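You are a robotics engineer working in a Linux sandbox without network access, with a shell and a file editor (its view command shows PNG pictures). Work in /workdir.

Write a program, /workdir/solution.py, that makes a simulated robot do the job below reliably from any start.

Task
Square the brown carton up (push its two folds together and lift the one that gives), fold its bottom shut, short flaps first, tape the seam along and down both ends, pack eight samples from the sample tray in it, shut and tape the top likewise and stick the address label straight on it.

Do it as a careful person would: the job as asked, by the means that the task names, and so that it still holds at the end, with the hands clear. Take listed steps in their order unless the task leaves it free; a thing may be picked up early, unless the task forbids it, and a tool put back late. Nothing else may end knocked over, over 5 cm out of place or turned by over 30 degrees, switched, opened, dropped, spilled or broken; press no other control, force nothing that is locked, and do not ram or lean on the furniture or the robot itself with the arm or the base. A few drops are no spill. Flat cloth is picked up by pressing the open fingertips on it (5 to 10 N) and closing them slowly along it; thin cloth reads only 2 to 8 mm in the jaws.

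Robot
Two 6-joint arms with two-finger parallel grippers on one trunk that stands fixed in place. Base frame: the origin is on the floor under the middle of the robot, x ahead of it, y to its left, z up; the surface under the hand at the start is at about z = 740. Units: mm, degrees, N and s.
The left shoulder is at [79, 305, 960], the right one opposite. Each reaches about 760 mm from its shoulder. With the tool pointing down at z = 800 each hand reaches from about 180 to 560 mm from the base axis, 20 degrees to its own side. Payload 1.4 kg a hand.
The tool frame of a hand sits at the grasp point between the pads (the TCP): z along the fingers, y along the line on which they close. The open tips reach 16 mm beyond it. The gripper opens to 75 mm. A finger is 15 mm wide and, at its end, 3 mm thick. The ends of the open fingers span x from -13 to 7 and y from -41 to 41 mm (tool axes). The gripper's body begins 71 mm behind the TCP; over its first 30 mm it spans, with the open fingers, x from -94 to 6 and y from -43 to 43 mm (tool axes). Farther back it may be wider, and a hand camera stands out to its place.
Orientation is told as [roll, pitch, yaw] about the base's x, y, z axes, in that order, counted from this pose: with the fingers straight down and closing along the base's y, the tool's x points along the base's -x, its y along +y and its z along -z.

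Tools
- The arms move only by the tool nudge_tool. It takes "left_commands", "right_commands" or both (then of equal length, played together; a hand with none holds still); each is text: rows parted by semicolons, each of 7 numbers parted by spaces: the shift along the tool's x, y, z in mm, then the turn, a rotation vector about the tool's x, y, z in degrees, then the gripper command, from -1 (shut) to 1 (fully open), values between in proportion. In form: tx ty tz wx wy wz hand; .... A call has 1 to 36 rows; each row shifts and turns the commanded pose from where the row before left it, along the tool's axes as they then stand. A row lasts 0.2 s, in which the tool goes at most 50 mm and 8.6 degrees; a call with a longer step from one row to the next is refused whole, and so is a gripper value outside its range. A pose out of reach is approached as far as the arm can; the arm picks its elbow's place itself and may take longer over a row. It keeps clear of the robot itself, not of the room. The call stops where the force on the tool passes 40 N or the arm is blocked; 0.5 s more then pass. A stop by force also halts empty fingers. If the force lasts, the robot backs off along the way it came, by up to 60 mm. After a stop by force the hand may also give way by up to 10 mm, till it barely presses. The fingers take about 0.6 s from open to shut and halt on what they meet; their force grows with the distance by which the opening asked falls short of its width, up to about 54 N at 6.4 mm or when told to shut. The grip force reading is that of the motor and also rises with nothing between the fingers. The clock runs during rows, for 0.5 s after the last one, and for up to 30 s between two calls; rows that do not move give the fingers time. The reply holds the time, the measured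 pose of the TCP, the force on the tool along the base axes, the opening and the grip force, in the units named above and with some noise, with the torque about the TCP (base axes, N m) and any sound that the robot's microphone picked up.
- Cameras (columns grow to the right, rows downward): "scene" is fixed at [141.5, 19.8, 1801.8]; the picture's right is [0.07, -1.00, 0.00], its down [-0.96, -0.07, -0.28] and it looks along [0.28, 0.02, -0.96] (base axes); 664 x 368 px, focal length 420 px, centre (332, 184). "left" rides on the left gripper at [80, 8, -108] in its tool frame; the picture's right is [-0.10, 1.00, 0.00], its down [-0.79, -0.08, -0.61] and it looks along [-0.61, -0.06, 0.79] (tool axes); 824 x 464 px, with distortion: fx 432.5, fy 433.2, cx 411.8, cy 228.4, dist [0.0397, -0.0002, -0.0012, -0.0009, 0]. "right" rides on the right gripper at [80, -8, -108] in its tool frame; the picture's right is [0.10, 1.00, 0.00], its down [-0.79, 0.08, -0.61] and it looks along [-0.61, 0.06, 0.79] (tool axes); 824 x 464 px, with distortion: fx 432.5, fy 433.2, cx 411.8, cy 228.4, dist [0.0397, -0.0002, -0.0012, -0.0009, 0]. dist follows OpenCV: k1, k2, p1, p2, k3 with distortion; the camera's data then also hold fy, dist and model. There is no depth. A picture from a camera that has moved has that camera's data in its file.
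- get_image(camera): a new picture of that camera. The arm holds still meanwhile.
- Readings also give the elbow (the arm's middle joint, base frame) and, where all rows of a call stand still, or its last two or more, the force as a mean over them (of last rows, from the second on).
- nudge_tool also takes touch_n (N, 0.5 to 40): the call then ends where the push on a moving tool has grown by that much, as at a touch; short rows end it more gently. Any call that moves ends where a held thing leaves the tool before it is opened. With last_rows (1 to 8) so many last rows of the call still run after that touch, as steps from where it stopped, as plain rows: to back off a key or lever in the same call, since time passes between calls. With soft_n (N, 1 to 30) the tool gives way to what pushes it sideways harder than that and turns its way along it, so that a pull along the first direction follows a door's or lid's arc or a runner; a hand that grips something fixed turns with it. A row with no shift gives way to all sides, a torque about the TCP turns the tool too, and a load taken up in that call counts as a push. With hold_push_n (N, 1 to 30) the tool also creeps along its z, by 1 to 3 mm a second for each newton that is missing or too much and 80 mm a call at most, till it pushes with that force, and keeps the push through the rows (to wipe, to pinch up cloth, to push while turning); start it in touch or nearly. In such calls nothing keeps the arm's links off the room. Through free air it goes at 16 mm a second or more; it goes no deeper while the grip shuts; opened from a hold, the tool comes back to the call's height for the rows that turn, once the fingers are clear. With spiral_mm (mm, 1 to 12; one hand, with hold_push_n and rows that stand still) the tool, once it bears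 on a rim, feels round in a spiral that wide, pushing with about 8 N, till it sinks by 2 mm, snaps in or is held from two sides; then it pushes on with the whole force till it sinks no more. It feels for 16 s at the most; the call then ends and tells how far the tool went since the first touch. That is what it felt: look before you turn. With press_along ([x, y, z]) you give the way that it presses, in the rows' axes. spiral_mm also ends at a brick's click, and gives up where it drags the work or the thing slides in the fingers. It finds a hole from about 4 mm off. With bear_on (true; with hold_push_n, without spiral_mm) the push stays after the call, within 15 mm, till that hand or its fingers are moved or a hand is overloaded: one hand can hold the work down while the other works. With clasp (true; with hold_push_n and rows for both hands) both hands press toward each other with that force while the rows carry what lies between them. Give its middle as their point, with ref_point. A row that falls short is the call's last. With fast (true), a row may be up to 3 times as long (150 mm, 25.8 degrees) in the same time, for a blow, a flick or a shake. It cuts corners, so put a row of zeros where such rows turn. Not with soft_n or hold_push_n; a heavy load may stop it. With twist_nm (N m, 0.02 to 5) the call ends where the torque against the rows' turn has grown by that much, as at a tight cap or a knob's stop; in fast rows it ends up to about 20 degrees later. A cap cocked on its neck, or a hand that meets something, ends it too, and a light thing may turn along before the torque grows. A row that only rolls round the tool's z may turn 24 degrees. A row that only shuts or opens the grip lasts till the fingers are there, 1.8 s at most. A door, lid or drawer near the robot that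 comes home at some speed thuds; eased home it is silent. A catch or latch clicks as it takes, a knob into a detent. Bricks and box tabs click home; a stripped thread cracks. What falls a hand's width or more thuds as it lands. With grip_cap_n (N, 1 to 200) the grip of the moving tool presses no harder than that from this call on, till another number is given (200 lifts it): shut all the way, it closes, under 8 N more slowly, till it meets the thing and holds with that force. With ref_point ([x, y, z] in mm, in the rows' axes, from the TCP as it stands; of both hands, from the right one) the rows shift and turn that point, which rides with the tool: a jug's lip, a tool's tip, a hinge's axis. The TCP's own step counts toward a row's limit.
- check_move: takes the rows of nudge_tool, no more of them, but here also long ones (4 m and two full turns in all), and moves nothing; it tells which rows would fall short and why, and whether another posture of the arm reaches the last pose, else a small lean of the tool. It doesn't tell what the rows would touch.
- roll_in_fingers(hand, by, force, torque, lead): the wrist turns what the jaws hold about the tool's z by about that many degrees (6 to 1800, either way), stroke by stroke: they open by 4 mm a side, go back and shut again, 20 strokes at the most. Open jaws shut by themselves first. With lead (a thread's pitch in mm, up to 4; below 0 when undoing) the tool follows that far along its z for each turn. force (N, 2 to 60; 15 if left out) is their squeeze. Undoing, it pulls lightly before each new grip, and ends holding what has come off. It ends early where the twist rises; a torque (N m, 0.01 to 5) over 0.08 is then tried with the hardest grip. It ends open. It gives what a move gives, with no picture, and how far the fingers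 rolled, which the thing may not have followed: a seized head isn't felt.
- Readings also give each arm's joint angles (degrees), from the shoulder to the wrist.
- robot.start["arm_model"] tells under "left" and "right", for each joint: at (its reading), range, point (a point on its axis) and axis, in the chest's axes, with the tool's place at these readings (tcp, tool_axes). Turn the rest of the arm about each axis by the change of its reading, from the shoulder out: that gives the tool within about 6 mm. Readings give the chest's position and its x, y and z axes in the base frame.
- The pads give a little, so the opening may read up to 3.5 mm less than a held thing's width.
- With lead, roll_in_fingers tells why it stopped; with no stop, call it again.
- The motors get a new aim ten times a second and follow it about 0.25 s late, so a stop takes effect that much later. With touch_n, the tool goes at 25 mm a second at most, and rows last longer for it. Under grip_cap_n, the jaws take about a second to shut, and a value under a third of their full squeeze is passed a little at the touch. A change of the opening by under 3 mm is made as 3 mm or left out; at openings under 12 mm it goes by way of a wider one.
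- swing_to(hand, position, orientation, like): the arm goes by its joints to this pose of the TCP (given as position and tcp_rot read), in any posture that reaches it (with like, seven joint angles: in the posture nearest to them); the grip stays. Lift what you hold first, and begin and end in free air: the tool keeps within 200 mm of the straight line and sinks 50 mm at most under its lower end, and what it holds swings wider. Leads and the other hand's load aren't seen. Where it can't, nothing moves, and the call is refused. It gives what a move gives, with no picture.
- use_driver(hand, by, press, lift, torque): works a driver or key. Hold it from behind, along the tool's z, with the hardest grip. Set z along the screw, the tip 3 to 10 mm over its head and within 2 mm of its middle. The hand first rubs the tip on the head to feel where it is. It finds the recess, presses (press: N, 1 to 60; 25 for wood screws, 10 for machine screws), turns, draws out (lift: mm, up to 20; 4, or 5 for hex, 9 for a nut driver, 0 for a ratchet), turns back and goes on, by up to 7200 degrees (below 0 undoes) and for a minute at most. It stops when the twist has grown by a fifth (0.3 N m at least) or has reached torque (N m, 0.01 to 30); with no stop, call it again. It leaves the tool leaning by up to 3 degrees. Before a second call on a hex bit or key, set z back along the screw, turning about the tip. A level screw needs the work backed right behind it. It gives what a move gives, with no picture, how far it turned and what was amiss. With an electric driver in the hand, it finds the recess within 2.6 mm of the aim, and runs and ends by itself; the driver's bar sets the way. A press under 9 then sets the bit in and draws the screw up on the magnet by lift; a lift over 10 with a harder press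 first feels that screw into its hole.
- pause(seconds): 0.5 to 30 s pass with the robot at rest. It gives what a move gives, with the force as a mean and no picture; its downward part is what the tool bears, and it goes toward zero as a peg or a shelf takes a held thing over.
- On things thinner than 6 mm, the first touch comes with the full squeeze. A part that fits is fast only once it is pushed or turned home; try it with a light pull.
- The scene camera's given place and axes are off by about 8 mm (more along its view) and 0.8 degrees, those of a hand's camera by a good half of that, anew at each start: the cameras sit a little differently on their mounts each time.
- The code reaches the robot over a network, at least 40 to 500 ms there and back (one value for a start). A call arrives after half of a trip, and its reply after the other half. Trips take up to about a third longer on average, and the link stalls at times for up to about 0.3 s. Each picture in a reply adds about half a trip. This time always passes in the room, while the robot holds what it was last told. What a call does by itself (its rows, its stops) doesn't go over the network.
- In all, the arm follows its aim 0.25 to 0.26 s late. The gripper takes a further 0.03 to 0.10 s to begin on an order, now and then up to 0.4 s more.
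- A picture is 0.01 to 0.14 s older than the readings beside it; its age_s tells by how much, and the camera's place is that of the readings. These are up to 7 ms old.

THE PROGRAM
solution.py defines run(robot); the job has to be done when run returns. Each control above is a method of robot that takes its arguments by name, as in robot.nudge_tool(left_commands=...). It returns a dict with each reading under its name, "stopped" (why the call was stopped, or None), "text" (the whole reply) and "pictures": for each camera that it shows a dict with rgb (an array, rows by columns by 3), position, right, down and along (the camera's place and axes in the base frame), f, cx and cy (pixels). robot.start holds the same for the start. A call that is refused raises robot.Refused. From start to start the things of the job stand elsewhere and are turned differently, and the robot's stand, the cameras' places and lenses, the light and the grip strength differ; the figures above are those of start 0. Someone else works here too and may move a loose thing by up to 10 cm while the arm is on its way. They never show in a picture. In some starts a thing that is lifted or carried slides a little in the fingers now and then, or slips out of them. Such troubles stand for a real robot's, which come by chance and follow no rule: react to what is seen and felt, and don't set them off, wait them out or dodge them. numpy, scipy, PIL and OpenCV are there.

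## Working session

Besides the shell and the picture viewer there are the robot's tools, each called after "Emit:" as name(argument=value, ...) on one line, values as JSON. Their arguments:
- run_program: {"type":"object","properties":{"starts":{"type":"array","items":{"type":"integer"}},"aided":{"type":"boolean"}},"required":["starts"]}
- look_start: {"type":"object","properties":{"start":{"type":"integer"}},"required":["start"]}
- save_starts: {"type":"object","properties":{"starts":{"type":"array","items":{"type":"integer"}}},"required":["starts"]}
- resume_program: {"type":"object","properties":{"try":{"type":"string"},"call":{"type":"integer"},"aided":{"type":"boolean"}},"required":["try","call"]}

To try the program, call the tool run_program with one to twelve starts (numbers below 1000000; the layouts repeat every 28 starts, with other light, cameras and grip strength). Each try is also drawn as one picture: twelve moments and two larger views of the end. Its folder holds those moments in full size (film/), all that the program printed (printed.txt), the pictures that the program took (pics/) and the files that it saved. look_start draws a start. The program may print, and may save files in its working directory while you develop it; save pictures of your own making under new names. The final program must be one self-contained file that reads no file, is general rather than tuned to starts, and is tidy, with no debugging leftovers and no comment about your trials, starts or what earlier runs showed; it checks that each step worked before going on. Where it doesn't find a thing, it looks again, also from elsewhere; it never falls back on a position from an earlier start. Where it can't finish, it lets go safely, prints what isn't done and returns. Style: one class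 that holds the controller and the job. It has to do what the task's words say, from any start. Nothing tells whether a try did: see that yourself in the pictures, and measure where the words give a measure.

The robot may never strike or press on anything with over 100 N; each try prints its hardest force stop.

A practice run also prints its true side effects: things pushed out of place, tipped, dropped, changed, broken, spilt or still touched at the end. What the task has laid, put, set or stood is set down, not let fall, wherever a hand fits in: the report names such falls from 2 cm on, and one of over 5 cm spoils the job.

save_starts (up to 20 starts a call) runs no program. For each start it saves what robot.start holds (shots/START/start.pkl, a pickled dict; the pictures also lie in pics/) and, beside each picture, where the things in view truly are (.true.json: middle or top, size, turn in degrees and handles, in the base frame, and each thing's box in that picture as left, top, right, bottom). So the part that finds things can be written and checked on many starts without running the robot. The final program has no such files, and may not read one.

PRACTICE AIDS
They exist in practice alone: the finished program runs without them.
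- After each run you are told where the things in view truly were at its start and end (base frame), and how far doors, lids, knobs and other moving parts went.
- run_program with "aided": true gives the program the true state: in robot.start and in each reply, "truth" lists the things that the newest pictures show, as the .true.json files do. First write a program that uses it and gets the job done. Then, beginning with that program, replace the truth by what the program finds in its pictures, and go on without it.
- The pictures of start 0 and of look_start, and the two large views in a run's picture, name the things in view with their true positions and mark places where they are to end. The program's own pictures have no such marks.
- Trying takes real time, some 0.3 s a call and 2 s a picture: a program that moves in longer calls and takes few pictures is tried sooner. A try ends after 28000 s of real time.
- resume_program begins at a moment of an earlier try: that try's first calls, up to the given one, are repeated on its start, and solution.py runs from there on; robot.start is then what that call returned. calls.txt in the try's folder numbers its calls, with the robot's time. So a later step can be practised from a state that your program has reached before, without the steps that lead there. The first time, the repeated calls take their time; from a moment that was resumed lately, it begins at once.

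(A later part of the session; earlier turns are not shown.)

Emit:
run_program(starts=[557620,659374,605318,844521,846419,199596,944691,177664,945538,54369])

```text
start 557620: the program ran to its end; ended at 1571 s after 638 calls; force stops 0; side effects: none; picture: runs/109_start557620/film.png
truly, at the start (base frame, mm): brown carton middle [400.0, 99.0, 742.0], turned -90.0 degrees; sample middle [437.0, 299.0, 768.0], turned 90.0 degrees; brown carton inside top [350.0, 99.0, 818.0], turned -90.0 degrees; sample middle [360.0, 287.0, 768.0], turned 104.0 degrees; sample middle [424.0, 382.0, 768.0], turned 97.0 degrees; sample middle [501.0, 395.0, 768.0], turned 108.0 degrees; sample middle [591.0, 324.0, 768.0], turned 87.0 degrees; sample middle [578.0, 407.0, 768.0], turned 94.0 degrees; sample middle [347.0, 370.0, 768.0], turned 111.0 degrees; sample middle [514.0, 312.0, 768.0], turned 101.0 degrees; address label middle [426.0, -384.0, 820.0], turned -92.0 degrees; brown carton front bottom flap middle [306.0, 99.0, 742.0], turned to 0.0 degrees (shut 90.0, open 0.0); brown carton left bottom flap middle [310.0, 134.0, 748.0], turned to 0.0 degrees (shut 90.0, open 0.0); brown carton back bottom flap middle [306.0, -51.0, 751.0], turned to 0.0 degrees (shut 90.0, open 0.0); brown carton left wall middle [400.0, 134.0, 748.0], turned to 2.0 degrees (shut 90.0, open 0.0); brown carton back wall middle [400.0, -51.0, 751.0], turned to 178.0 degrees (shut 90.0, open 0.0)
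truly, at the end (base frame, mm): brown carton middle [398.0, 39.0, 797.0], turned 17.0 degrees; address label middle [434.0, -63.0, 855.0], turned -74.0 degrees; red tape gun middle [419.0, -239.0, 774.0], turned -2.0 degrees; label feeder middle [452.0, -385.0, 782.0], turned -92.0 degrees; tape gun tray middle [424.0, -311.0, 746.0], turned -92.0 degrees; brown carton back top flap middle [430.0, -72.0, 853.0], turned to 90.3 degrees (shut 90.0, open 0.0); sample tray middle [469.0, 347.0, 746.0], turned 99.0 degrees; brown carton left top flap middle [349.0, -56.0, 849.0], turned to 90.0 degrees (shut 90.0, open 0.0); brown carton back wall middle [441.0, -108.0, 797.0], turned to 89.6 degrees (shut 90.0, open 0.0); brown carton left wall middle [312.0, -67.0, 797.0], turned to 90.4 degrees (shut 90.0, open 0.0); brown carton front top flap middle [409.0, 3.0, 853.0], turned to 90.3 degrees (shut 90.0, open 0.0); brown carton right top flap middle [490.0, -13.0, 849.0], turned to 90.0 degrees (shut 90.0, open 0.0); brown carton front bottom flap middle [409.0, 3.0, 742.0], turned to 90.0 degrees (shut 90.0, open 0.0); brown carton right wall middle [527.0, -2.0, 797.0], turned to 90.4 degrees (shut 90.0, open 0.0)
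truly, parts that move: brown carton front bottom flap turns from 90 (shut) to 0 (open) degrees: 0 at the start, -10.1 to 90.3 on the way, 90 at the end; brown carton left bottom flap turns from 90 (shut) to 0 (open) degrees: 0 at the start, 0 to 141.5 on the way, 89.7 at the end; brown carton back bottom flap turns from 90 (shut) to 0 (open) degrees: 0 at the start, 0 to 90.3 on the way, 90 at the end; brown carton left wall turns from 90 (shut) to 0 (open) degrees: 2 at the start, 2 to 104.2 on the way, 90.4 at the end; brown carton back wall turns from 90 (shut) to 0 (open) degrees: 178 at the start, 45 to 178 on the way, 89.6 at the end; brown carton left top flap turns from 90 (shut) to 0 (open) degrees: 0 at the start, -1.5 to 136.3 on the way, 90 at the end; brown carton front top flap turns from 90 (shut) to 0 (open) degrees: 0 at the start, -12.1 to 90.3 on the way, 90.3 at the end; brown carton right top flap turns from 90 (shut) to 0 (open) degrees: -0 at the start, -0.5 to 135.6 on the way, 90 at the end
Mishap: a finger slid off its fold
Mishap: a finger slid off its fold
Mishap: stopped in row 5 (left hand): the held thing left the tool; the commanded pose is now the measured one
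The carton is packed, taped and labelled

start 659374: the program ran to its end; ended at 1441 s after 541 calls; force stops 0; side effects: none; picture: runs/109_start659374/film.png
truly, at the start (base frame, mm): brown carton middle [465.0, 1.0, 742.0], turned -94.0 degrees; sample middle [322.0, 270.0, 768.0], turned 96.0 degrees; brown carton inside top [416.0, 4.0, 818.0], turned -94.0 degrees; sample middle [399.0, 355.0, 768.0], turned 89.0 degrees; sample middle [322.0, 354.0, 768.0], turned 103.0 degrees; sample middle [400.0, 271.0, 768.0], turned 82.0 degrees; sample middle [555.0, 356.0, 768.0], turned 86.0 degrees; sample middle [556.0, 272.0, 768.0], turned 79.0 degrees; sample middle [478.0, 272.0, 768.0], turned 93.0 degrees; sample middle [477.0, 356.0, 768.0], turned 100.0 degrees; address label middle [485.0, -514.0, 820.0], turned -90.0 degrees; brown carton front bottom flap middle [371.0, 7.0, 742.0], turned to 0.0 degrees (shut 90.0, open 0.0); brown carton left bottom flap middle [378.0, 42.0, 748.0], turned to 0.0 degrees (shut 90.0, open 0.0); brown carton back bottom flap middle [362.0, -143.0, 751.0], turned to 0.0 degrees (shut 90.0, open 0.0); brown carton right bottom flap middle [363.0, -178.0, 744.0], turned to -0.0 degrees (shut 90.0, open 0.0); brown carton left wall middle [467.0, 36.0, 748.0], turned to 2.0 degrees (shut 90.0, open 0.0)
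truly, at the end (base frame, mm): brown carton middle [391.0, 33.0, 797.0], turned 16.0 degrees; address label middle [424.0, -70.0, 855.0], turned -75.0 degrees; sample tray middle [439.0, 313.0, 746.0], turned 91.0 degrees; brown carton back top flap middle [421.0, -79.0, 853.0], turned to 90.3 degrees (shut 90.0, open 0.0); red tape gun middle [475.0, -365.0, 774.0], turned 1.0 degrees; brown carton left top flap middle [341.0, -62.0, 849.0], turned to 90.0 degrees (shut 90.0, open 0.0); brown carton back wall middle [431.0, -116.0, 797.0], turned to 89.4 degrees (shut 90.0, open 0.0); brown carton left wall middle [304.0, -72.0, 797.0], turned to 90.6 degrees (shut 90.0, open 0.0); tape gun tray middle [480.0, -441.0, 746.0], turned -90.0 degrees; brown carton front top flap middle [402.0, -4.0, 853.0], turned to 90.3 degrees (shut 90.0, open 0.0); brown carton right top flap middle [482.0, -21.0, 849.0], turned to 90.0 degrees (shut 90.0, open 0.0); label feeder middle [511.0, -514.0, 782.0], turned -90.0 degrees; brown carton right wall middle [519.0, -11.0, 797.0], turned to 90.6 degrees (shut 90.0, open 0.0); brown carton front bottom flap middle [402.0, -4.0, 742.0], turned to 90.0 degrees (shut 90.0, open 0.0)
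truly, parts that move: brown carton front bottom flap turns from 90 (shut) to 0 (open) degrees: 0 at the start, -5 to 90.3 on the way, 90 at the end; brown carton left bottom flap turns from 90 (shut) to 0 (open) degrees: 0 at the start, 0 to 140.8 on the way, 89.7 at the end; brown carton back bottom flap turns from 90 (shut) to 0 (open) degrees: 0 at the start, -0.2 to 90.3 on the way, 90.1 at the end; brown carton right bottom flap turns from 90 (shut) to 0 (open) degrees: -0 at the start, -0 to 143.5 on the way, 89.7 at the end; brown carton left wall turns from 90 (shut) to 0 (open) degrees: 2 at the start, 2 to 105.8 on the way, 90.6 at the end; brown carton right wall turns from 90 (shut) to 0 (open) degrees: 2 at the start, 2 to 135 on the way, 90.6 at the end; brown carton right top flap turns from 90 (shut) to 0 (open) degrees: -0 at the start, -0 to 135.1 on the way, 90 at the end; brown carton back top flap turns from 90 (shut) to 0 (open) degrees: 0 at the start, -0.9 to 90.3 on the way, 90.3 at the end
Mishap: the sample is not where it was
The carton is packed, taped and labelled

start 605318: the program ran to its end; ended at 1301 s after 503 calls; force stops 0; side effects: none; picture: runs/109_start605318/film.png
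truly, at the start (base frame, mm): brown carton middle [500.0, 49.0, 742.0], turned -90.0 degrees; sample middle [439.0, 376.0, 768.0], turned 60.0 degrees; brown carton inside top [450.0, 49.0, 818.0], turned -90.0 degrees; sample middle [551.0, 399.0, 768.0], turned 53.0 degrees; sample middle [630.0, 241.0, 768.0], turned 43.0 degrees; sample middle [488.0, 445.0, 768.0], turned 67.0 degrees; sample middle [615.0, 354.0, 768.0], turned 64.0 degrees; sample middle [566.0, 286.0, 768.0], turned 57.0 degrees; sample middle [503.0, 331.0, 768.0], turned 46.0 degrees; sample middle [678.0, 309.0, 768.0], turned 50.0 degrees; address label middle [535.0, -464.0, 820.0], turned -90.0 degrees; brown carton front bottom flap middle [406.0, 49.0, 742.0], turned to 0.0 degrees (shut 90.0, open 0.0); brown carton left bottom flap middle [410.0, 84.0, 748.0], turned to 0.0 degrees (shut 90.0, open 0.0); brown carton back bottom flap middle [406.0, -101.0, 751.0], turned to 0.0 degrees (shut 90.0, open 0.0); brown carton right bottom flap middle [410.0, -136.0, 744.0], turned to -0.0 degrees (shut 90.0, open 0.0); brown carton left wall middle [500.0, 84.0, 748.0], turned to 2.0 degrees (shut 90.0, open 0.0)
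truly, at the end (base frame, mm): brown carton middle [396.0, 38.0, 797.0], turned 16.0 degrees; address label middle [425.0, -70.0, 855.0], turned -74.0 degrees; brown carton back top flap middle [427.0, -74.0, 853.0], turned to 90.3 degrees (shut 90.0, open 0.0); brown carton left top flap middle [346.0, -57.0, 849.0], turned to 90.0 degrees (shut 90.0, open 0.0); brown carton back wall middle [437.0, -110.0, 797.0], turned to 89.4 degrees (shut 90.0, open 0.0); red tape gun middle [523.0, -314.0, 774.0], turned 0.0 degrees; brown carton left wall middle [309.0, -67.0, 797.0], turned to 90.6 degrees (shut 90.0, open 0.0); tape gun tray middle [530.0, -391.0, 746.0], turned -90.0 degrees; sample tray middle [559.0, 343.0, 746.0], turned 55.0 degrees; brown carton front top flap middle [407.0, 1.0, 853.0], turned to 90.3 degrees (shut 90.0, open 0.0); label feeder middle [561.0, -464.0, 782.0], turned -90.0 degrees; brown carton right top flap middle [487.0, -15.0, 849.0], turned to 90.0 degrees (shut 90.0, open 0.0); brown carton front bottom flap middle [407.0, 1.0, 742.0], turned to 90.0 degrees (shut 90.0, open 0.0); brown carton right wall middle [524.0, -5.0, 797.0], turned to 90.6 degrees (shut 90.0, open 0.0)
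truly, parts that move: brown carton front bottom flap turns from 90 (shut) to 0 (open) degrees: 0 at the start, -5 to 90.3 on the way, 90 at the end; brown carton left bottom flap turns from 90 (shut) to 0 (open) degrees: 0 at the start, 0 to 140.9 on the way, 89.7 at the end; brown carton back bottom flap turns from 90 (shut) to 0 (open) degrees: 0 at the start, -0.4 to 90.3 on the way, 89.9 at the end; brown carton right bottom flap turns from 90 (shut) to 0 (open) degrees: -0 at the start, -0 to 142.1 on the way, 89.7 at the end; brown carton left wall turns from 90 (shut) to 0 (open) degrees: 2 at the start, 2 to 105.3 on the way, 90.6 at the end; brown carton right wall turns from 90 (shut) to 0 (open) degrees: 2 at the start, 2 to 135 on the way, 90.6 at the end; brown carton back wall turns from 90 (shut) to 0 (open) degrees: 178 at the start, 45 to 178 on the way, 89.4 at the end; brown carton right top flap turns from 90 (shut) to 0 (open) degrees: -0 at the start, -0 to 133.3 on the way, 90 at the end
The carton is packed, taped and labelled

start 844521: the program ran to its end; ended at 1372 s after 504 calls; force stops 0; side effects: none; picture: runs/109_start844521/film.png
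truly, at the start (base frame, mm): brown carton middle [494.0, 110.0, 742.0], turned -95.0 degrees; sample middle [567.0, 499.0, 768.0], turned -62.0 degrees; brown carton inside top [445.0, 114.0, 818.0], turned -95.0 degrees; sample middle [351.0, 410.0, 768.0], turned -79.0 degrees; sample middle [527.0, 392.0, 768.0], turned -69.0 degrees; sample middle [423.0, 440.0, 768.0], turned -65.0 degrees; sample middle [455.0, 362.0, 768.0], turned -58.0 degrees; sample middle [383.0, 332.0, 768.0], turned -72.0 degrees; sample middle [495.0, 469.0, 768.0], turned -76.0 degrees; sample middle [599.0, 422.0, 768.0], turned -55.0 degrees; address label middle [485.0, -414.0, 820.0], turned -90.0 degrees; brown carton back bottom flap middle [389.0, -32.0, 751.0], turned to 0.0 degrees (shut 90.0, open 0.0); brown carton front bottom flap middle [401.0, 118.0, 742.0], turned to 0.0 degrees (shut 90.0, open 0.0); brown carton left bottom flap middle [407.0, 152.0, 748.0], turned to 0.0 degrees (shut 90.0, open 0.0); brown carton back wall middle [482.0, -39.0, 751.0], turned to 178.0 degrees (shut 90.0, open 0.0); sample tray middle [475.0, 416.0, 746.0], turned -67.0 degrees
truly, at the end (base frame, mm): brown carton middle [395.0, 36.0, 797.0], turned 17.0 degrees; address label middle [426.0, -69.0, 855.0], turned -74.0 degrees; red tape gun middle [475.0, -270.0, 774.0], turned 0.0 degrees; brown carton back top flap middle [427.0, -75.0, 853.0], turned to 90.3 degrees (shut 90.0, open 0.0); brown carton left top flap middle [346.0, -60.0, 849.0], turned to 90.0 degrees (shut 90.0, open 0.0); tape gun tray middle [480.0, -341.0, 746.0], turned -90.0 degrees; brown carton back wall middle [439.0, -112.0, 797.0], turned to 89.4 degrees (shut 90.0, open 0.0); label feeder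 middle [511.0, -414.0, 782.0], turned -90.0 degrees; brown carton left wall middle [310.0, -71.0, 797.0], turned to 90.6 degrees (shut 90.0, open 0.0); sample tray middle [475.0, 416.0, 746.0], turned -67.0 degrees; brown carton front top flap middle [406.0, -1.0, 853.0], turned to 90.3 degrees (shut 90.0, open 0.0); brown carton right top flap middle [487.0, -16.0, 849.0], turned to 90.0 degrees (shut 90.0, open 0.0); brown carton right wall middle [523.0, -5.0, 797.0], turned to 90.6 degrees (shut 90.0, open 0.0); brown carton front bottom flap middle [406.0, -1.0, 742.0], turned to 90.0 degrees (shut 90.0, open 0.0)
truly, parts that move: brown carton back bottom flap turns from 90 (shut) to 0 (open) degrees: 0 at the start, -0.3 to 90.3 on the way, 90 at the end; brown carton front bottom flap turns from 90 (shut) to 0 (open) degrees: 0 at the start, -13.2 to 90.3 on the way, 90 at the end; brown carton left bottom flap turns from 90 (shut) to 0 (open) degrees: 0 at the start, 0 to 142.4 on the way, 89.7 at the end; brown carton back wall turns from 90 (shut) to 0 (open) degrees: 178 at the start, 45 to 178 on the way, 89.4 at the end; brown carton left wall turns from 90 (shut) to 0 (open) degrees: 2 at the start, 2 to 104.7 on the way, 90.6 at the end; brown carton right wall turns from 90 (shut) to 0 (open) degrees: 2 at the start, 2 to 92.5 on the way, 90.6 at the end; brown carton left top flap turns from 90 (shut) to 0 (open) degrees: 0 at the start, -0.5 to 135.9 on the way, 90 at the end; brown carton right top flap turns from 90 (shut) to 0 (open) degrees: -0 at the start, -0 to 136.3 on the way, 90 at the end
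The carton is packed, taped and labelled

start 846419: the program ran to its end; ended at 1422 s after 505 calls; force stops 0; side effects: none; picture: runs/109_start846419/film.png
truly, at the start (base frame, mm): brown carton middle [296.0, 117.0, 742.0], turned -92.0 degrees; sample middle [356.0, 474.0, 768.0], turned -102.0 degrees; brown carton inside top [246.0, 119.0, 818.0], turned -92.0 degrees; sample middle [508.0, 437.0, 768.0], turned -99.0 degrees; sample middle [487.0, 356.0, 768.0], turned -92.0 degrees; sample middle [336.0, 393.0, 768.0], turned -95.0 degrees; sample middle [412.0, 374.0, 768.0], turned -106.0 degrees; sample middle [432.0, 456.0, 768.0], turned -113.0 degrees; sample middle [280.0, 493.0, 768.0], turned -116.0 degrees; sample middle [260.0, 411.0, 768.0], turned -109.0 degrees; address label middle [385.0, -414.0, 820.0], turned -90.0 degrees; brown carton back wall middle [289.0, -33.0, 751.0], turned to 178.0 degrees (shut 90.0, open 0.0); brown carton back bottom flap middle [195.0, -29.0, 751.0], turned to 0.0 degrees (shut 90.0, open 0.0); brown carton back top flap middle [383.0, -37.0, 751.0], turned to 0.0 degrees (shut 90.0, open 0.0); sample tray middle [384.0, 424.0, 746.0], turned -104.0 degrees; brown carton front bottom flap middle [202.0, 121.0, 742.0], turned to 0.0 degrees (shut 90.0, open 0.0)
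truly, at the end (base frame, mm): brown carton middle [396.0, 38.0, 797.0], turned 16.0 degrees; address label middle [430.0, -68.0, 855.0], turned -77.0 degrees; red tape gun middle [363.0, -266.0, 774.0], turned 0.0 degrees; label feeder middle [411.0, -414.0, 782.0], turned -90.0 degrees; tape gun tray middle [380.0, -341.0, 746.0], turned -90.0 degrees; brown carton back top flap middle [426.0, -73.0, 853.0], turned to 90.2 degrees (shut 90.0, open 0.0); brown carton left top flap middle [346.0, -57.0, 849.0], turned to 90.0 degrees (shut 90.0, open 0.0); sample tray middle [384.0, 424.0, 746.0], turned -104.0 degrees; brown carton back wall middle [437.0, -110.0, 797.0], turned to 89.3 degrees (shut 90.0, open 0.0); brown carton left wall middle [309.0, -68.0, 797.0], turned to 90.7 degrees (shut 90.0, open 0.0); brown carton front top flap middle [406.0, 1.0, 853.0], turned to 90.3 degrees (shut 90.0, open 0.0); brown carton right top flap middle [487.0, -15.0, 849.0], turned to 90.0 degrees (shut 90.0, open 0.0); brown carton right wall middle [524.0, -5.0, 797.0], turned to 90.7 degrees (shut 90.0, open 0.0); brown carton front bottom flap middle [406.0, 1.0, 742.0], turned to 90.0 degrees (shut 90.0, open 0.0); carton leaflet middle [737.0, 247.0, 873.0], turned -99.0 degrees
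truly, parts that move: brown carton back wall turns from 90 (shut) to 0 (open) degrees: 178 at the start, 45 to 178 on the way, 89.3 at the end; brown carton back bottom flap turns from 90 (shut) to 0 (open) degrees: 0 at the start, -0.1 to 90.3 on the way, 90 at the end; brown carton back top flap turns from 90 (shut) to 0 (open) degrees: 0 at the start, -0.4 to 90.2 on the way, 90.2 at the end; brown carton front bottom flap turns from 90 (shut) to 0 (open) degrees: 0 at the start, -6.6 to 90.4 on the way, 90 at the end; brown carton left wall turns from 90 (shut) to 0 (open) degrees: 2 at the start, 2 to 107.6 on the way, 90.7 at the end; brown carton left top flap turns from 90 (shut) to 0 (open) degrees: 0 at the start, -1.3 to 136.3 on the way, 90 at the end; brown carton front top flap turns from 90 (shut) to 0 (open) degrees: 0 at the start, -10.9 to 90.3 on the way, 90.3 at the end; brown carton right top flap turns from 90 (shut) to 0 (open) degrees: -0 at the start, -0.3 to 135.3 on the way, 90 at the end
The carton is packed, taped and labelled

start 199596: the program ran to its end; ended at 1429 s after 503 calls; force stops 0; side effects: none; picture: runs/109_start199596/film.png
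truly, at the start (base frame, mm): brown carton middle [395.0, 73.0, 742.0], turned -87.0 degrees; sample middle [311.0, 418.0, 768.0], turned -111.0 degrees; brown carton inside top [345.0, 71.0, 818.0], turned -87.0 degrees; sample middle [452.0, 309.0, 768.0], turned -101.0 degrees; sample middle [298.0, 335.0, 768.0], turned -104.0 degrees; sample middle [388.0, 405.0, 768.0], turned -97.0 degrees; sample middle [542.0, 380.0, 768.0], turned -94.0 degrees; sample middle [529.0, 297.0, 768.0], turned -87.0 degrees; sample middle [465.0, 392.0, 768.0], turned -108.0 degrees; sample middle [375.0, 322.0, 768.0], turned -90.0 degrees; address label middle [385.0, -464.0, 820.0], turned -90.0 degrees; brown carton front bottom flap middle [301.0, 69.0, 742.0], turned to 0.0 degrees (shut 90.0, open 0.0); brown carton left bottom flap middle [303.0, 104.0, 748.0], turned to 0.0 degrees (shut 90.0, open 0.0); sample tray middle [420.0, 357.0, 746.0], turned -99.0 degrees; brown carton back bottom flap middle [308.0, -81.0, 751.0], turned to 0.0 degrees (shut 90.0, open 0.0); brown carton left wall middle [393.0, 108.0, 748.0], turned to 2.0 degrees (shut 90.0, open 0.0)
truly, at the end (base frame, mm): brown carton middle [400.0, 33.0, 797.0], turned 16.0 degrees; address label middle [435.0, -71.0, 855.0], turned -74.0 degrees; red tape gun middle [373.0, -317.0, 774.0], turned 0.0 degrees; sample tray middle [420.0, 357.0, 746.0], turned -99.0 degrees; tape gun tray middle [380.0, -391.0, 746.0], turned -90.0 degrees; brown carton back top flap middle [431.0, -78.0, 853.0], turned to 90.3 degrees (shut 90.0, open 0.0); label feeder middle [411.0, -464.0, 782.0], turned -90.0 degrees; brown carton left top flap middle [350.0, -61.0, 849.0], turned to 90.0 degrees (shut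 90.0, open 0.0); brown carton back wall middle [442.0, -115.0, 797.0], turned to 89.7 degrees (shut 90.0, open 0.0); brown carton left wall middle [313.0, -72.0, 797.0], turned to 90.3 degrees (shut 90.0, open 0.0); brown carton front top flap middle [411.0, -3.0, 853.0], turned to 90.3 degrees (shut 90.0, open 0.0); brown carton right top flap middle [492.0, -20.0, 849.0], turned to 90.0 degrees (shut 90.0, open 0.0); brown carton right wall middle [528.0, -10.0, 797.0], turned to 90.3 degrees (shut 90.0, open 0.0); brown carton front bottom flap middle [411.0, -3.0, 742.0], turned to 90.0 degrees (shut 90.0, open 0.0); carton leaflet middle [719.0, 349.0, 873.0], turned -92.0 degrees
truly, parts that move: brown carton front bottom flap turns from 90 (shut) to 0 (open) degrees: 0 at the start, -9.8 to 90.3 on the way, 90 at the end; brown carton left bottom flap turns from 90 (shut) to 0 (open) degrees: 0 at the start, 0 to 139.7 on the way, 89.7 at the end; brown carton back bottom flap turns from 90 (shut) to 0 (open) degrees: 0 at the start, -0.1 to 90.3 on the way, 89.9 at the end; brown carton left wall turns from 90 (shut) to 0 (open) degrees: 2 at the start, 2 to 135 on the way, 90.3 at the end; brown carton left top flap turns from 90 (shut) to 0 (open) degrees: 0 at the start, 0 to 136.3 on the way, 90 at the end; brown carton right top flap turns from 90 (shut) to 0 (open) degrees: -0 at the start, -0 to 134.6 on the way, 90 at the end; brown carton back top flap turns from 90 (shut) to 0 (open) degrees: 0 at the start, -0.9 to 90.3 on the way, 90.3 at the end; brown carton front top flap turns from 90 (shut) to 0 (open) degrees: 0 at the start, -16.1 to 90.3 on the way, 90.3 at the end
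The carton is packed, taped and labelled

start 944691: the program ran to its end; ended at 1710 s after 602 calls; force stops 0; side effects: none; picture: runs/109_start944691/film.png
truly, at the start (base frame, mm): brown carton middle [365.0, 52.0, 742.0], turned -73.0 degrees; sample middle [472.0, 498.0, 768.0], turned -41.0 degrees; brown carton inside top [317.0, 38.0, 818.0], turned -73.0 degrees; sample middle [364.0, 274.0, 768.0], turned -51.0 degrees; sample middle [416.0, 444.0, 768.0], turned -55.0 degrees; sample middle [531.0, 438.0, 768.0], turned -34.0 degrees; sample middle [361.0, 389.0, 768.0], turned -44.0 degrees; sample middle [420.0, 329.0, 768.0], turned -37.0 degrees; sample middle [475.0, 384.0, 768.0], turned -48.0 degrees; sample middle [305.0, 334.0, 768.0], turned -58.0 degrees; address label middle [385.0, -464.0, 820.0], turned -90.0 degrees; brown carton left bottom flap middle [268.0, 60.0, 748.0], turned to 0.0 degrees (shut 90.0, open 0.0); brown carton front bottom flap middle [275.0, 25.0, 742.0], turned to 0.0 degrees (shut 90.0, open 0.0); brown carton left wall middle [355.0, 86.0, 748.0], turned to 2.0 degrees (shut 90.0, open 0.0); brown carton back bottom flap middle [318.0, -118.0, 751.0], turned to 0.0 degrees (shut 90.0, open 0.0); brown carton left top flap middle [441.0, 112.0, 748.0], turned to 0.0 degrees (shut 90.0, open 0.0)
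truly, at the end (base frame, mm): brown carton middle [404.0, 29.0, 797.0], turned 17.0 degrees; address label middle [438.0, -78.0, 855.0], turned -74.0 degrees; red tape gun middle [373.0, -316.0, 774.0], turned 0.0 degrees; tape gun tray middle [380.0, -391.0, 746.0], turned -90.0 degrees; brown carton back top flap middle [438.0, -82.0, 853.0], turned to 90.3 degrees (shut 90.0, open 0.0); sample tray middle [418.0, 386.0, 746.0], turned -46.0 degrees; brown carton left top flap middle [356.0, -66.0, 849.0], turned to 90.0 degrees (shut 90.0, open 0.0); label feeder middle [411.0, -464.0, 782.0], turned -90.0 degrees; brown carton back wall middle [449.0, -118.0, 797.0], turned to 90.0 degrees (shut 90.0, open 0.0); brown carton left wall middle [320.0, -78.0, 797.0], turned to 90.0 degrees (shut 90.0, open 0.0); brown carton front top flap middle [415.0, -8.0, 853.0], turned to 90.3 degrees (shut 90.0, open 0.0); brown carton right top flap middle [497.0, -23.0, 849.0], turned to 90.0 degrees (shut 90.0, open 0.0); brown carton front bottom flap middle [415.0, -8.0, 742.0], turned to 90.0 degrees (shut 90.0, open 0.0); brown carton right wall middle [534.0, -12.0, 797.0], turned to 90.0 degrees (shut 90.0, open 0.0)
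truly, parts that move: brown carton left bottom flap turns from 90 (shut) to 0 (open) degrees: 0 at the start, 0 to 140.7 on the way, 89.7 at the end; brown carton front bottom flap turns from 90 (shut) to 0 (open) degrees: 0 at the start, -4.7 to 90.3 on the way, 90 at the end; brown carton left wall turns from 90 (shut) to 0 (open) degrees: 2 at the start, 2 to 102.6 on the way, 90 at the end; brown carton back bottom flap turns from 90 (shut) to 0 (open) degrees: 0 at the start, -0.1 to 90.3 on the way, 90 at the end; brown carton left top flap turns from 90 (shut) to 0 (open) degrees: 0 at the start, 0 to 136.3 on the way, 90 at the end; brown carton right top flap turns from 90 (shut) to 0 (open) degrees: -0 at the start, -0 to 133.8 on the way, 90 at the end; brown carton back top flap turns from 90 (shut) to 0 (open) degrees: 0 at the start, -0.9 to 90.3 on the way, 90.3 at the end; brown carton right wall turns from 90 (shut) to 0 (open) degrees: 2 at the start, 2 to 135 on the way, 90 at the end
Mishap: stopped in row 1 (left hand): the held thing left the tool; the commanded pose is now the measured one
Mishap: the sample is not where it was
Mishap: stopped in row 7 (right hand): the held thing left the tool; the commanded pose is now the measured one
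The carton is packed, taped and labelled

start 177664: the program ran to its end; ended at 1278 s after 503 calls; force stops 0; side effects: none; picture: runs/109_start177664/film.png
truly, at the start (base frame, mm): brown carton middle [369.0, 14.0, 742.0], turned -72.0 degrees; sample middle [422.0, 324.0, 768.0], turned -57.0 degrees; brown carton inside top [322.0, -2.0, 818.0], turned -72.0 degrees; sample middle [310.0, 347.0, 768.0], turned -53.0 degrees; sample middle [437.0, 437.0, 768.0], turned -50.0 degrees; sample middle [295.0, 233.0, 768.0], turned -60.0 degrees; sample middle [359.0, 279.0, 768.0], turned -46.0 degrees; sample middle [374.0, 392.0, 768.0], turned -64.0 degrees; sample middle [246.0, 302.0, 768.0], turned -67.0 degrees; sample middle [486.0, 369.0, 768.0], turned -43.0 degrees; address label middle [385.0, -514.0, 820.0], turned -90.0 degrees; brown carton left bottom flap middle [273.0, 19.0, 748.0], turned to 0.0 degrees (shut 90.0, open 0.0); brown carton front bottom flap middle [280.0, -16.0, 742.0], turned to 0.0 degrees (shut 90.0, open 0.0); brown carton left wall middle [358.0, 47.0, 748.0], turned to 2.0 degrees (shut 90.0, open 0.0); sample tray middle [366.0, 335.0, 746.0], turned -55.0 degrees; brown carton back bottom flap middle [326.0, -158.0, 751.0], turned to 0.0 degrees (shut 90.0, open 0.0)
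truly, at the end (base frame, mm): brown carton middle [387.0, 34.0, 797.0], turned 16.0 degrees; address label middle [421.0, -68.0, 855.0], turned -72.0 degrees; red tape gun middle [372.0, -365.0, 774.0], turned 1.0 degrees; sample tray middle [366.0, 335.0, 746.0], turned -55.0 degrees; brown carton back top flap middle [418.0, -77.0, 853.0], turned to 90.3 degrees (shut 90.0, open 0.0); brown carton left top flap middle [337.0, -61.0, 849.0], turned to 90.0 degrees (shut 90.0, open 0.0); brown carton back wall middle [429.0, -114.0, 797.0], turned to 89.5 degrees (shut 90.0, open 0.0); tape gun tray middle [380.0, -441.0, 746.0], turned -90.0 degrees; brown carton left wall middle [301.0, -72.0, 797.0], turned to 90.5 degrees (shut 90.0, open 0.0); label feeder middle [411.0, -514.0, 782.0], turned -90.0 degrees; brown carton front top flap middle [398.0, -3.0, 853.0], turned to 90.3 degrees (shut 90.0, open 0.0); brown carton right top flap middle [478.0, -19.0, 849.0], turned to 90.0 degrees (shut 90.0, open 0.0); brown carton right wall middle [515.0, -9.0, 797.0], turned to 90.5 degrees (shut 90.0, open 0.0); brown carton front bottom flap middle [398.0, -3.0, 742.0], turned to 90.0 degrees (shut 90.0, open 0.0); carton leaflet middle [718.0, 240.0, 873.0], turned -90.0 degrees
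truly, parts that move: brown carton left bottom flap turns from 90 (shut) to 0 (open) degrees: 0 at the start, 0 to 141 on the way, 89.7 at the end; brown carton front bottom flap turns from 90 (shut) to 0 (open) degrees: 0 at the start, -9.5 to 90.3 on the way, 90 at the end; brown carton left wall turns from 90 (shut) to 0 (open) degrees: 2 at the start, 2 to 104.8 on the way, 90.5 at the end; brown carton back bottom flap turns from 90 (shut) to 0 (open) degrees: 0 at the start, 0 to 90.3 on the way, 90 at the end; brown carton back wall turns from 90 (shut) to 0 (open) degrees: 178 at the start, 45 to 178 on the way, 89.5 at the end; brown carton right wall turns from 90 (shut) to 0 (open) degrees: 2 at the start, 2 to 135 on the way, 90.5 at the end; brown carton right top flap turns from 90 (shut) to 0 (open) degrees: -0 at the start, -0 to 135.7 on the way, 90 at the end; brown carton back top flap turns from 90 (shut) to 0 (open) degrees: 0 at the start, -0.1 to 90.3 on the way, 90.3 at the end
The carton is packed, taped and labelled

start 945538: the program ran to its end; ended at 1406 s after 503 calls; force stops 0; side effects: none; picture: runs/109_start945538/film.png
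truly, at the start (base frame, mm): brown carton middle [350.0, 49.0, 742.0], turned -90.0 degrees; sample middle [402.0, 427.0, 768.0], turned -110.0 degrees; brown carton inside top [300.0, 49.0, 818.0], turned -90.0 degrees; sample middle [326.0, 442.0, 768.0], turned -99.0 degrees; sample middle [310.0, 359.0, 768.0], turned -92.0 degrees; sample middle [479.0, 412.0, 768.0], turned -96.0 degrees; sample middle [233.0, 374.0, 768.0], turned -106.0 degrees; sample middle [249.0, 456.0, 768.0], turned -113.0 degrees; sample middle [386.0, 344.0, 768.0], turned -103.0 degrees; sample middle [463.0, 330.0, 768.0], turned -89.0 degrees; address label middle [385.0, -464.0, 820.0], turned -90.0 degrees; brown carton front bottom flap middle [256.0, 49.0, 742.0], turned to 0.0 degrees (shut 90.0, open 0.0); brown carton left bottom flap middle [260.0, 84.0, 748.0], turned to 0.0 degrees (shut 90.0, open 0.0); brown carton left wall middle [350.0, 84.0, 748.0], turned to 2.0 degrees (shut 90.0, open 0.0); brown carton back bottom flap middle [256.0, -101.0, 751.0], turned to 0.0 degrees (shut 90.0, open 0.0); brown carton back wall middle [350.0, -101.0, 751.0], turned to 178.0 degrees (shut 90.0, open 0.0)
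truly, at the end (base frame, mm): brown carton middle [403.0, 39.0, 797.0], turned 18.0 degrees; address label middle [439.0, -69.0, 855.0], turned -74.0 degrees; red tape gun middle [373.0, -318.0, 774.0], turned 0.0 degrees; tape gun tray middle [380.0, -391.0, 746.0], turned -90.0 degrees; sample tray middle [356.0, 393.0, 746.0], turned -101.0 degrees; label feeder middle [411.0, -464.0, 782.0], turned -90.0 degrees; brown carton back top flap middle [436.0, -72.0, 853.0], turned to 90.3 degrees (shut 90.0, open 0.0); brown carton left top flap middle [356.0, -58.0, 849.0], turned to 90.0 degrees (shut 90.0, open 0.0); brown carton back wall middle [448.0, -108.0, 797.0], turned to 89.3 degrees (shut 90.0, open 0.0); brown carton left wall middle [319.0, -69.0, 797.0], turned to 90.7 degrees (shut 90.0, open 0.0); brown carton front top flap middle [415.0, 2.0, 853.0], turned to 90.3 degrees (shut 90.0, open 0.0); brown carton right top flap middle [496.0, -12.0, 849.0], turned to 90.0 degrees (shut 90.0, open 0.0); brown carton front bottom flap middle [415.0, 2.0, 742.0], turned to 90.0 degrees (shut 90.0, open 0.0); brown carton right wall middle [532.0, -1.0, 797.0], turned to 90.7 degrees (shut 90.0, open 0.0); carton leaflet middle [725.0, 294.0, 873.0], turned -90.0 degrees
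truly, parts that move: brown carton front bottom flap turns from 90 (shut) to 0 (open) degrees: 0 at the start, -10.9 to 90.3 on the way, 90 at the end; brown carton left bottom flap turns from 90 (shut) to 0 (open) degrees: 0 at the start, 0 to 141.4 on the way, 89.7 at the end; brown carton left wall turns from 90 (shut) to 0 (open) degrees: 2 at the start, 2 to 105.2 on the way, 90.7 at the end; brown carton back bottom flap turns from 90 (shut) to 0 (open) degrees: 0 at the start, -0.3 to 90.3 on the way, 90 at the end; brown carton back wall turns from 90 (shut) to 0 (open) degrees: 178 at the start, 45 to 178 on the way, 89.3 at the end; brown carton right top flap turns from 90 (shut) to 0 (open) degrees: -0 at the start, -0 to 134.2 on the way, 90 at the end; brown carton back top flap turns from 90 (shut) to 0 (open) degrees: 0 at the start, -0.4 to 90.3 on the way, 90.3 at the end; brown carton left top flap turns from 90 (shut) to 0 (open) degrees: 0 at the start, 0 to 136.3 on the way, 90 at the end
The carton is packed, taped and labelled

start 54369: the program ran to its end; ended at 1451 s after 538 calls; force stops 0; side effects: none; picture: runs/109_start54369/film.png
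truly, at the start (base frame, mm): brown carton middle [489.0, 149.0, 742.0], turned -98.0 degrees; sample middle [514.0, 385.0, 768.0], turned -86.0 degrees; brown carton inside top [440.0, 156.0, 818.0], turned -98.0 degrees; sample middle [505.0, 469.0, 768.0], turned -93.0 degrees; sample middle [591.0, 393.0, 768.0], turned -72.0 degrees; sample middle [428.0, 461.0, 768.0], turned -82.0 degrees; sample middle [583.0, 477.0, 768.0], turned -79.0 degrees; sample middle [350.0, 453.0, 768.0], turned -96.0 degrees; sample middle [358.0, 370.0, 768.0], turned -89.0 degrees; sample middle [436.0, 377.0, 768.0], turned -75.0 degrees; address label middle [485.0, -364.0, 820.0], turned -90.0 degrees; brown carton back bottom flap middle [376.0, 13.0, 751.0], turned to 0.0 degrees (shut 90.0, open 0.0); brown carton right bottom flap middle [375.0, -22.0, 744.0], turned to -0.0 degrees (shut 90.0, open 0.0); brown carton front bottom flap middle [396.0, 162.0, 742.0], turned to 0.0 degrees (shut 90.0, open 0.0); brown carton back wall middle [469.0, 1.0, 751.0], turned to 178.0 degrees (shut 90.0, open 0.0); sample tray middle [471.0, 423.0, 746.0], turned -84.0 degrees
truly, at the end (base frame, mm): brown carton middle [392.0, 55.0, 797.0], turned 19.0 degrees; address label middle [427.0, -47.0, 855.0], turned -71.0 degrees; label feeder middle [511.0, -364.0, 782.0], turned -90.0 degrees; red tape gun middle [473.0, -217.0, 774.0], turned 0.0 degrees; tape gun tray middle [480.0, -291.0, 746.0], turned -90.0 degrees; brown carton back top flap middle [429.0, -55.0, 853.0], turned to 90.3 degrees (shut 90.0, open 0.0); brown carton left top flap middle [347.0, -43.0, 849.0], turned to 90.0 degrees (shut 90.0, open 0.0); brown carton back wall middle [441.0, -91.0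, 797.0], turned to 89.5 degrees (shut 90.0, open 0.0); sample tray middle [471.0, 423.0, 746.0], turned -84.0 degrees; brown carton front top flap middle [405.0, 19.0, 853.0], turned to 90.3 degrees (shut 90.0, open 0.0); brown carton left wall middle [311.0, -55.0, 797.0], turned to 90.5 degrees (shut 90.0, open 0.0); brown carton right top flap middle [486.0, 7.0, 849.0], turned to 90.0 degrees (shut 90.0, open 0.0); brown carton front bottom flap middle [405.0, 19.0, 742.0], turned to 90.0 degrees (shut 90.0, open 0.0); brown carton right wall middle [523.0, 19.0, 797.0], turned to 90.5 degrees (shut 90.0, open 0.0)
truly, parts that move: brown carton back bottom flap turns from 90 (shut) to 0 (open) degrees: 0 at the start, -0.1 to 90.3 on the way, 90 at the end; brown carton right bottom flap turns from 90 (shut) to 0 (open) degrees: -0 at the start, -0 to 141.3 on the way, 89.7 at the end; brown carton front bottom flap turns from 90 (shut) to 0 (open) degrees: 0 at the start, -10.1 to 90.3 on the way, 90 at the end; brown carton back wall turns from 90 (shut) to 0 (open) degrees: 178 at the start, 45 to 178 on the way, 89.5 at the end; brown carton left bottom flap turns from 90 (shut) to 0 (open) degrees: 0 at the start, 0 to 141.7 on the way, 89.7 at the end; brown carton left wall turns from 90 (shut) to 0 (open) degrees: 2 at the start, 2 to 104.2 on the way, 90.5 at the end; brown carton left top flap turns from 90 (shut) to 0 (open) degrees: 0 at the start, 0 to 136.2 on the way, 90 at the end; brown carton front top flap turns from 90 (shut) to 0 (open) degrees: 0 at the start, -13.7 to 90.3 on the way, 90.3 at the end
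Mishap: the fingers missed the sample
The carton is packed, taped and labelled
```

```bash
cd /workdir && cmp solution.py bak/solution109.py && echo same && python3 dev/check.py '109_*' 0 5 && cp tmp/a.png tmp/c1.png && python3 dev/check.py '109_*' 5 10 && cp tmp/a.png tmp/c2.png
```

```text
same
```

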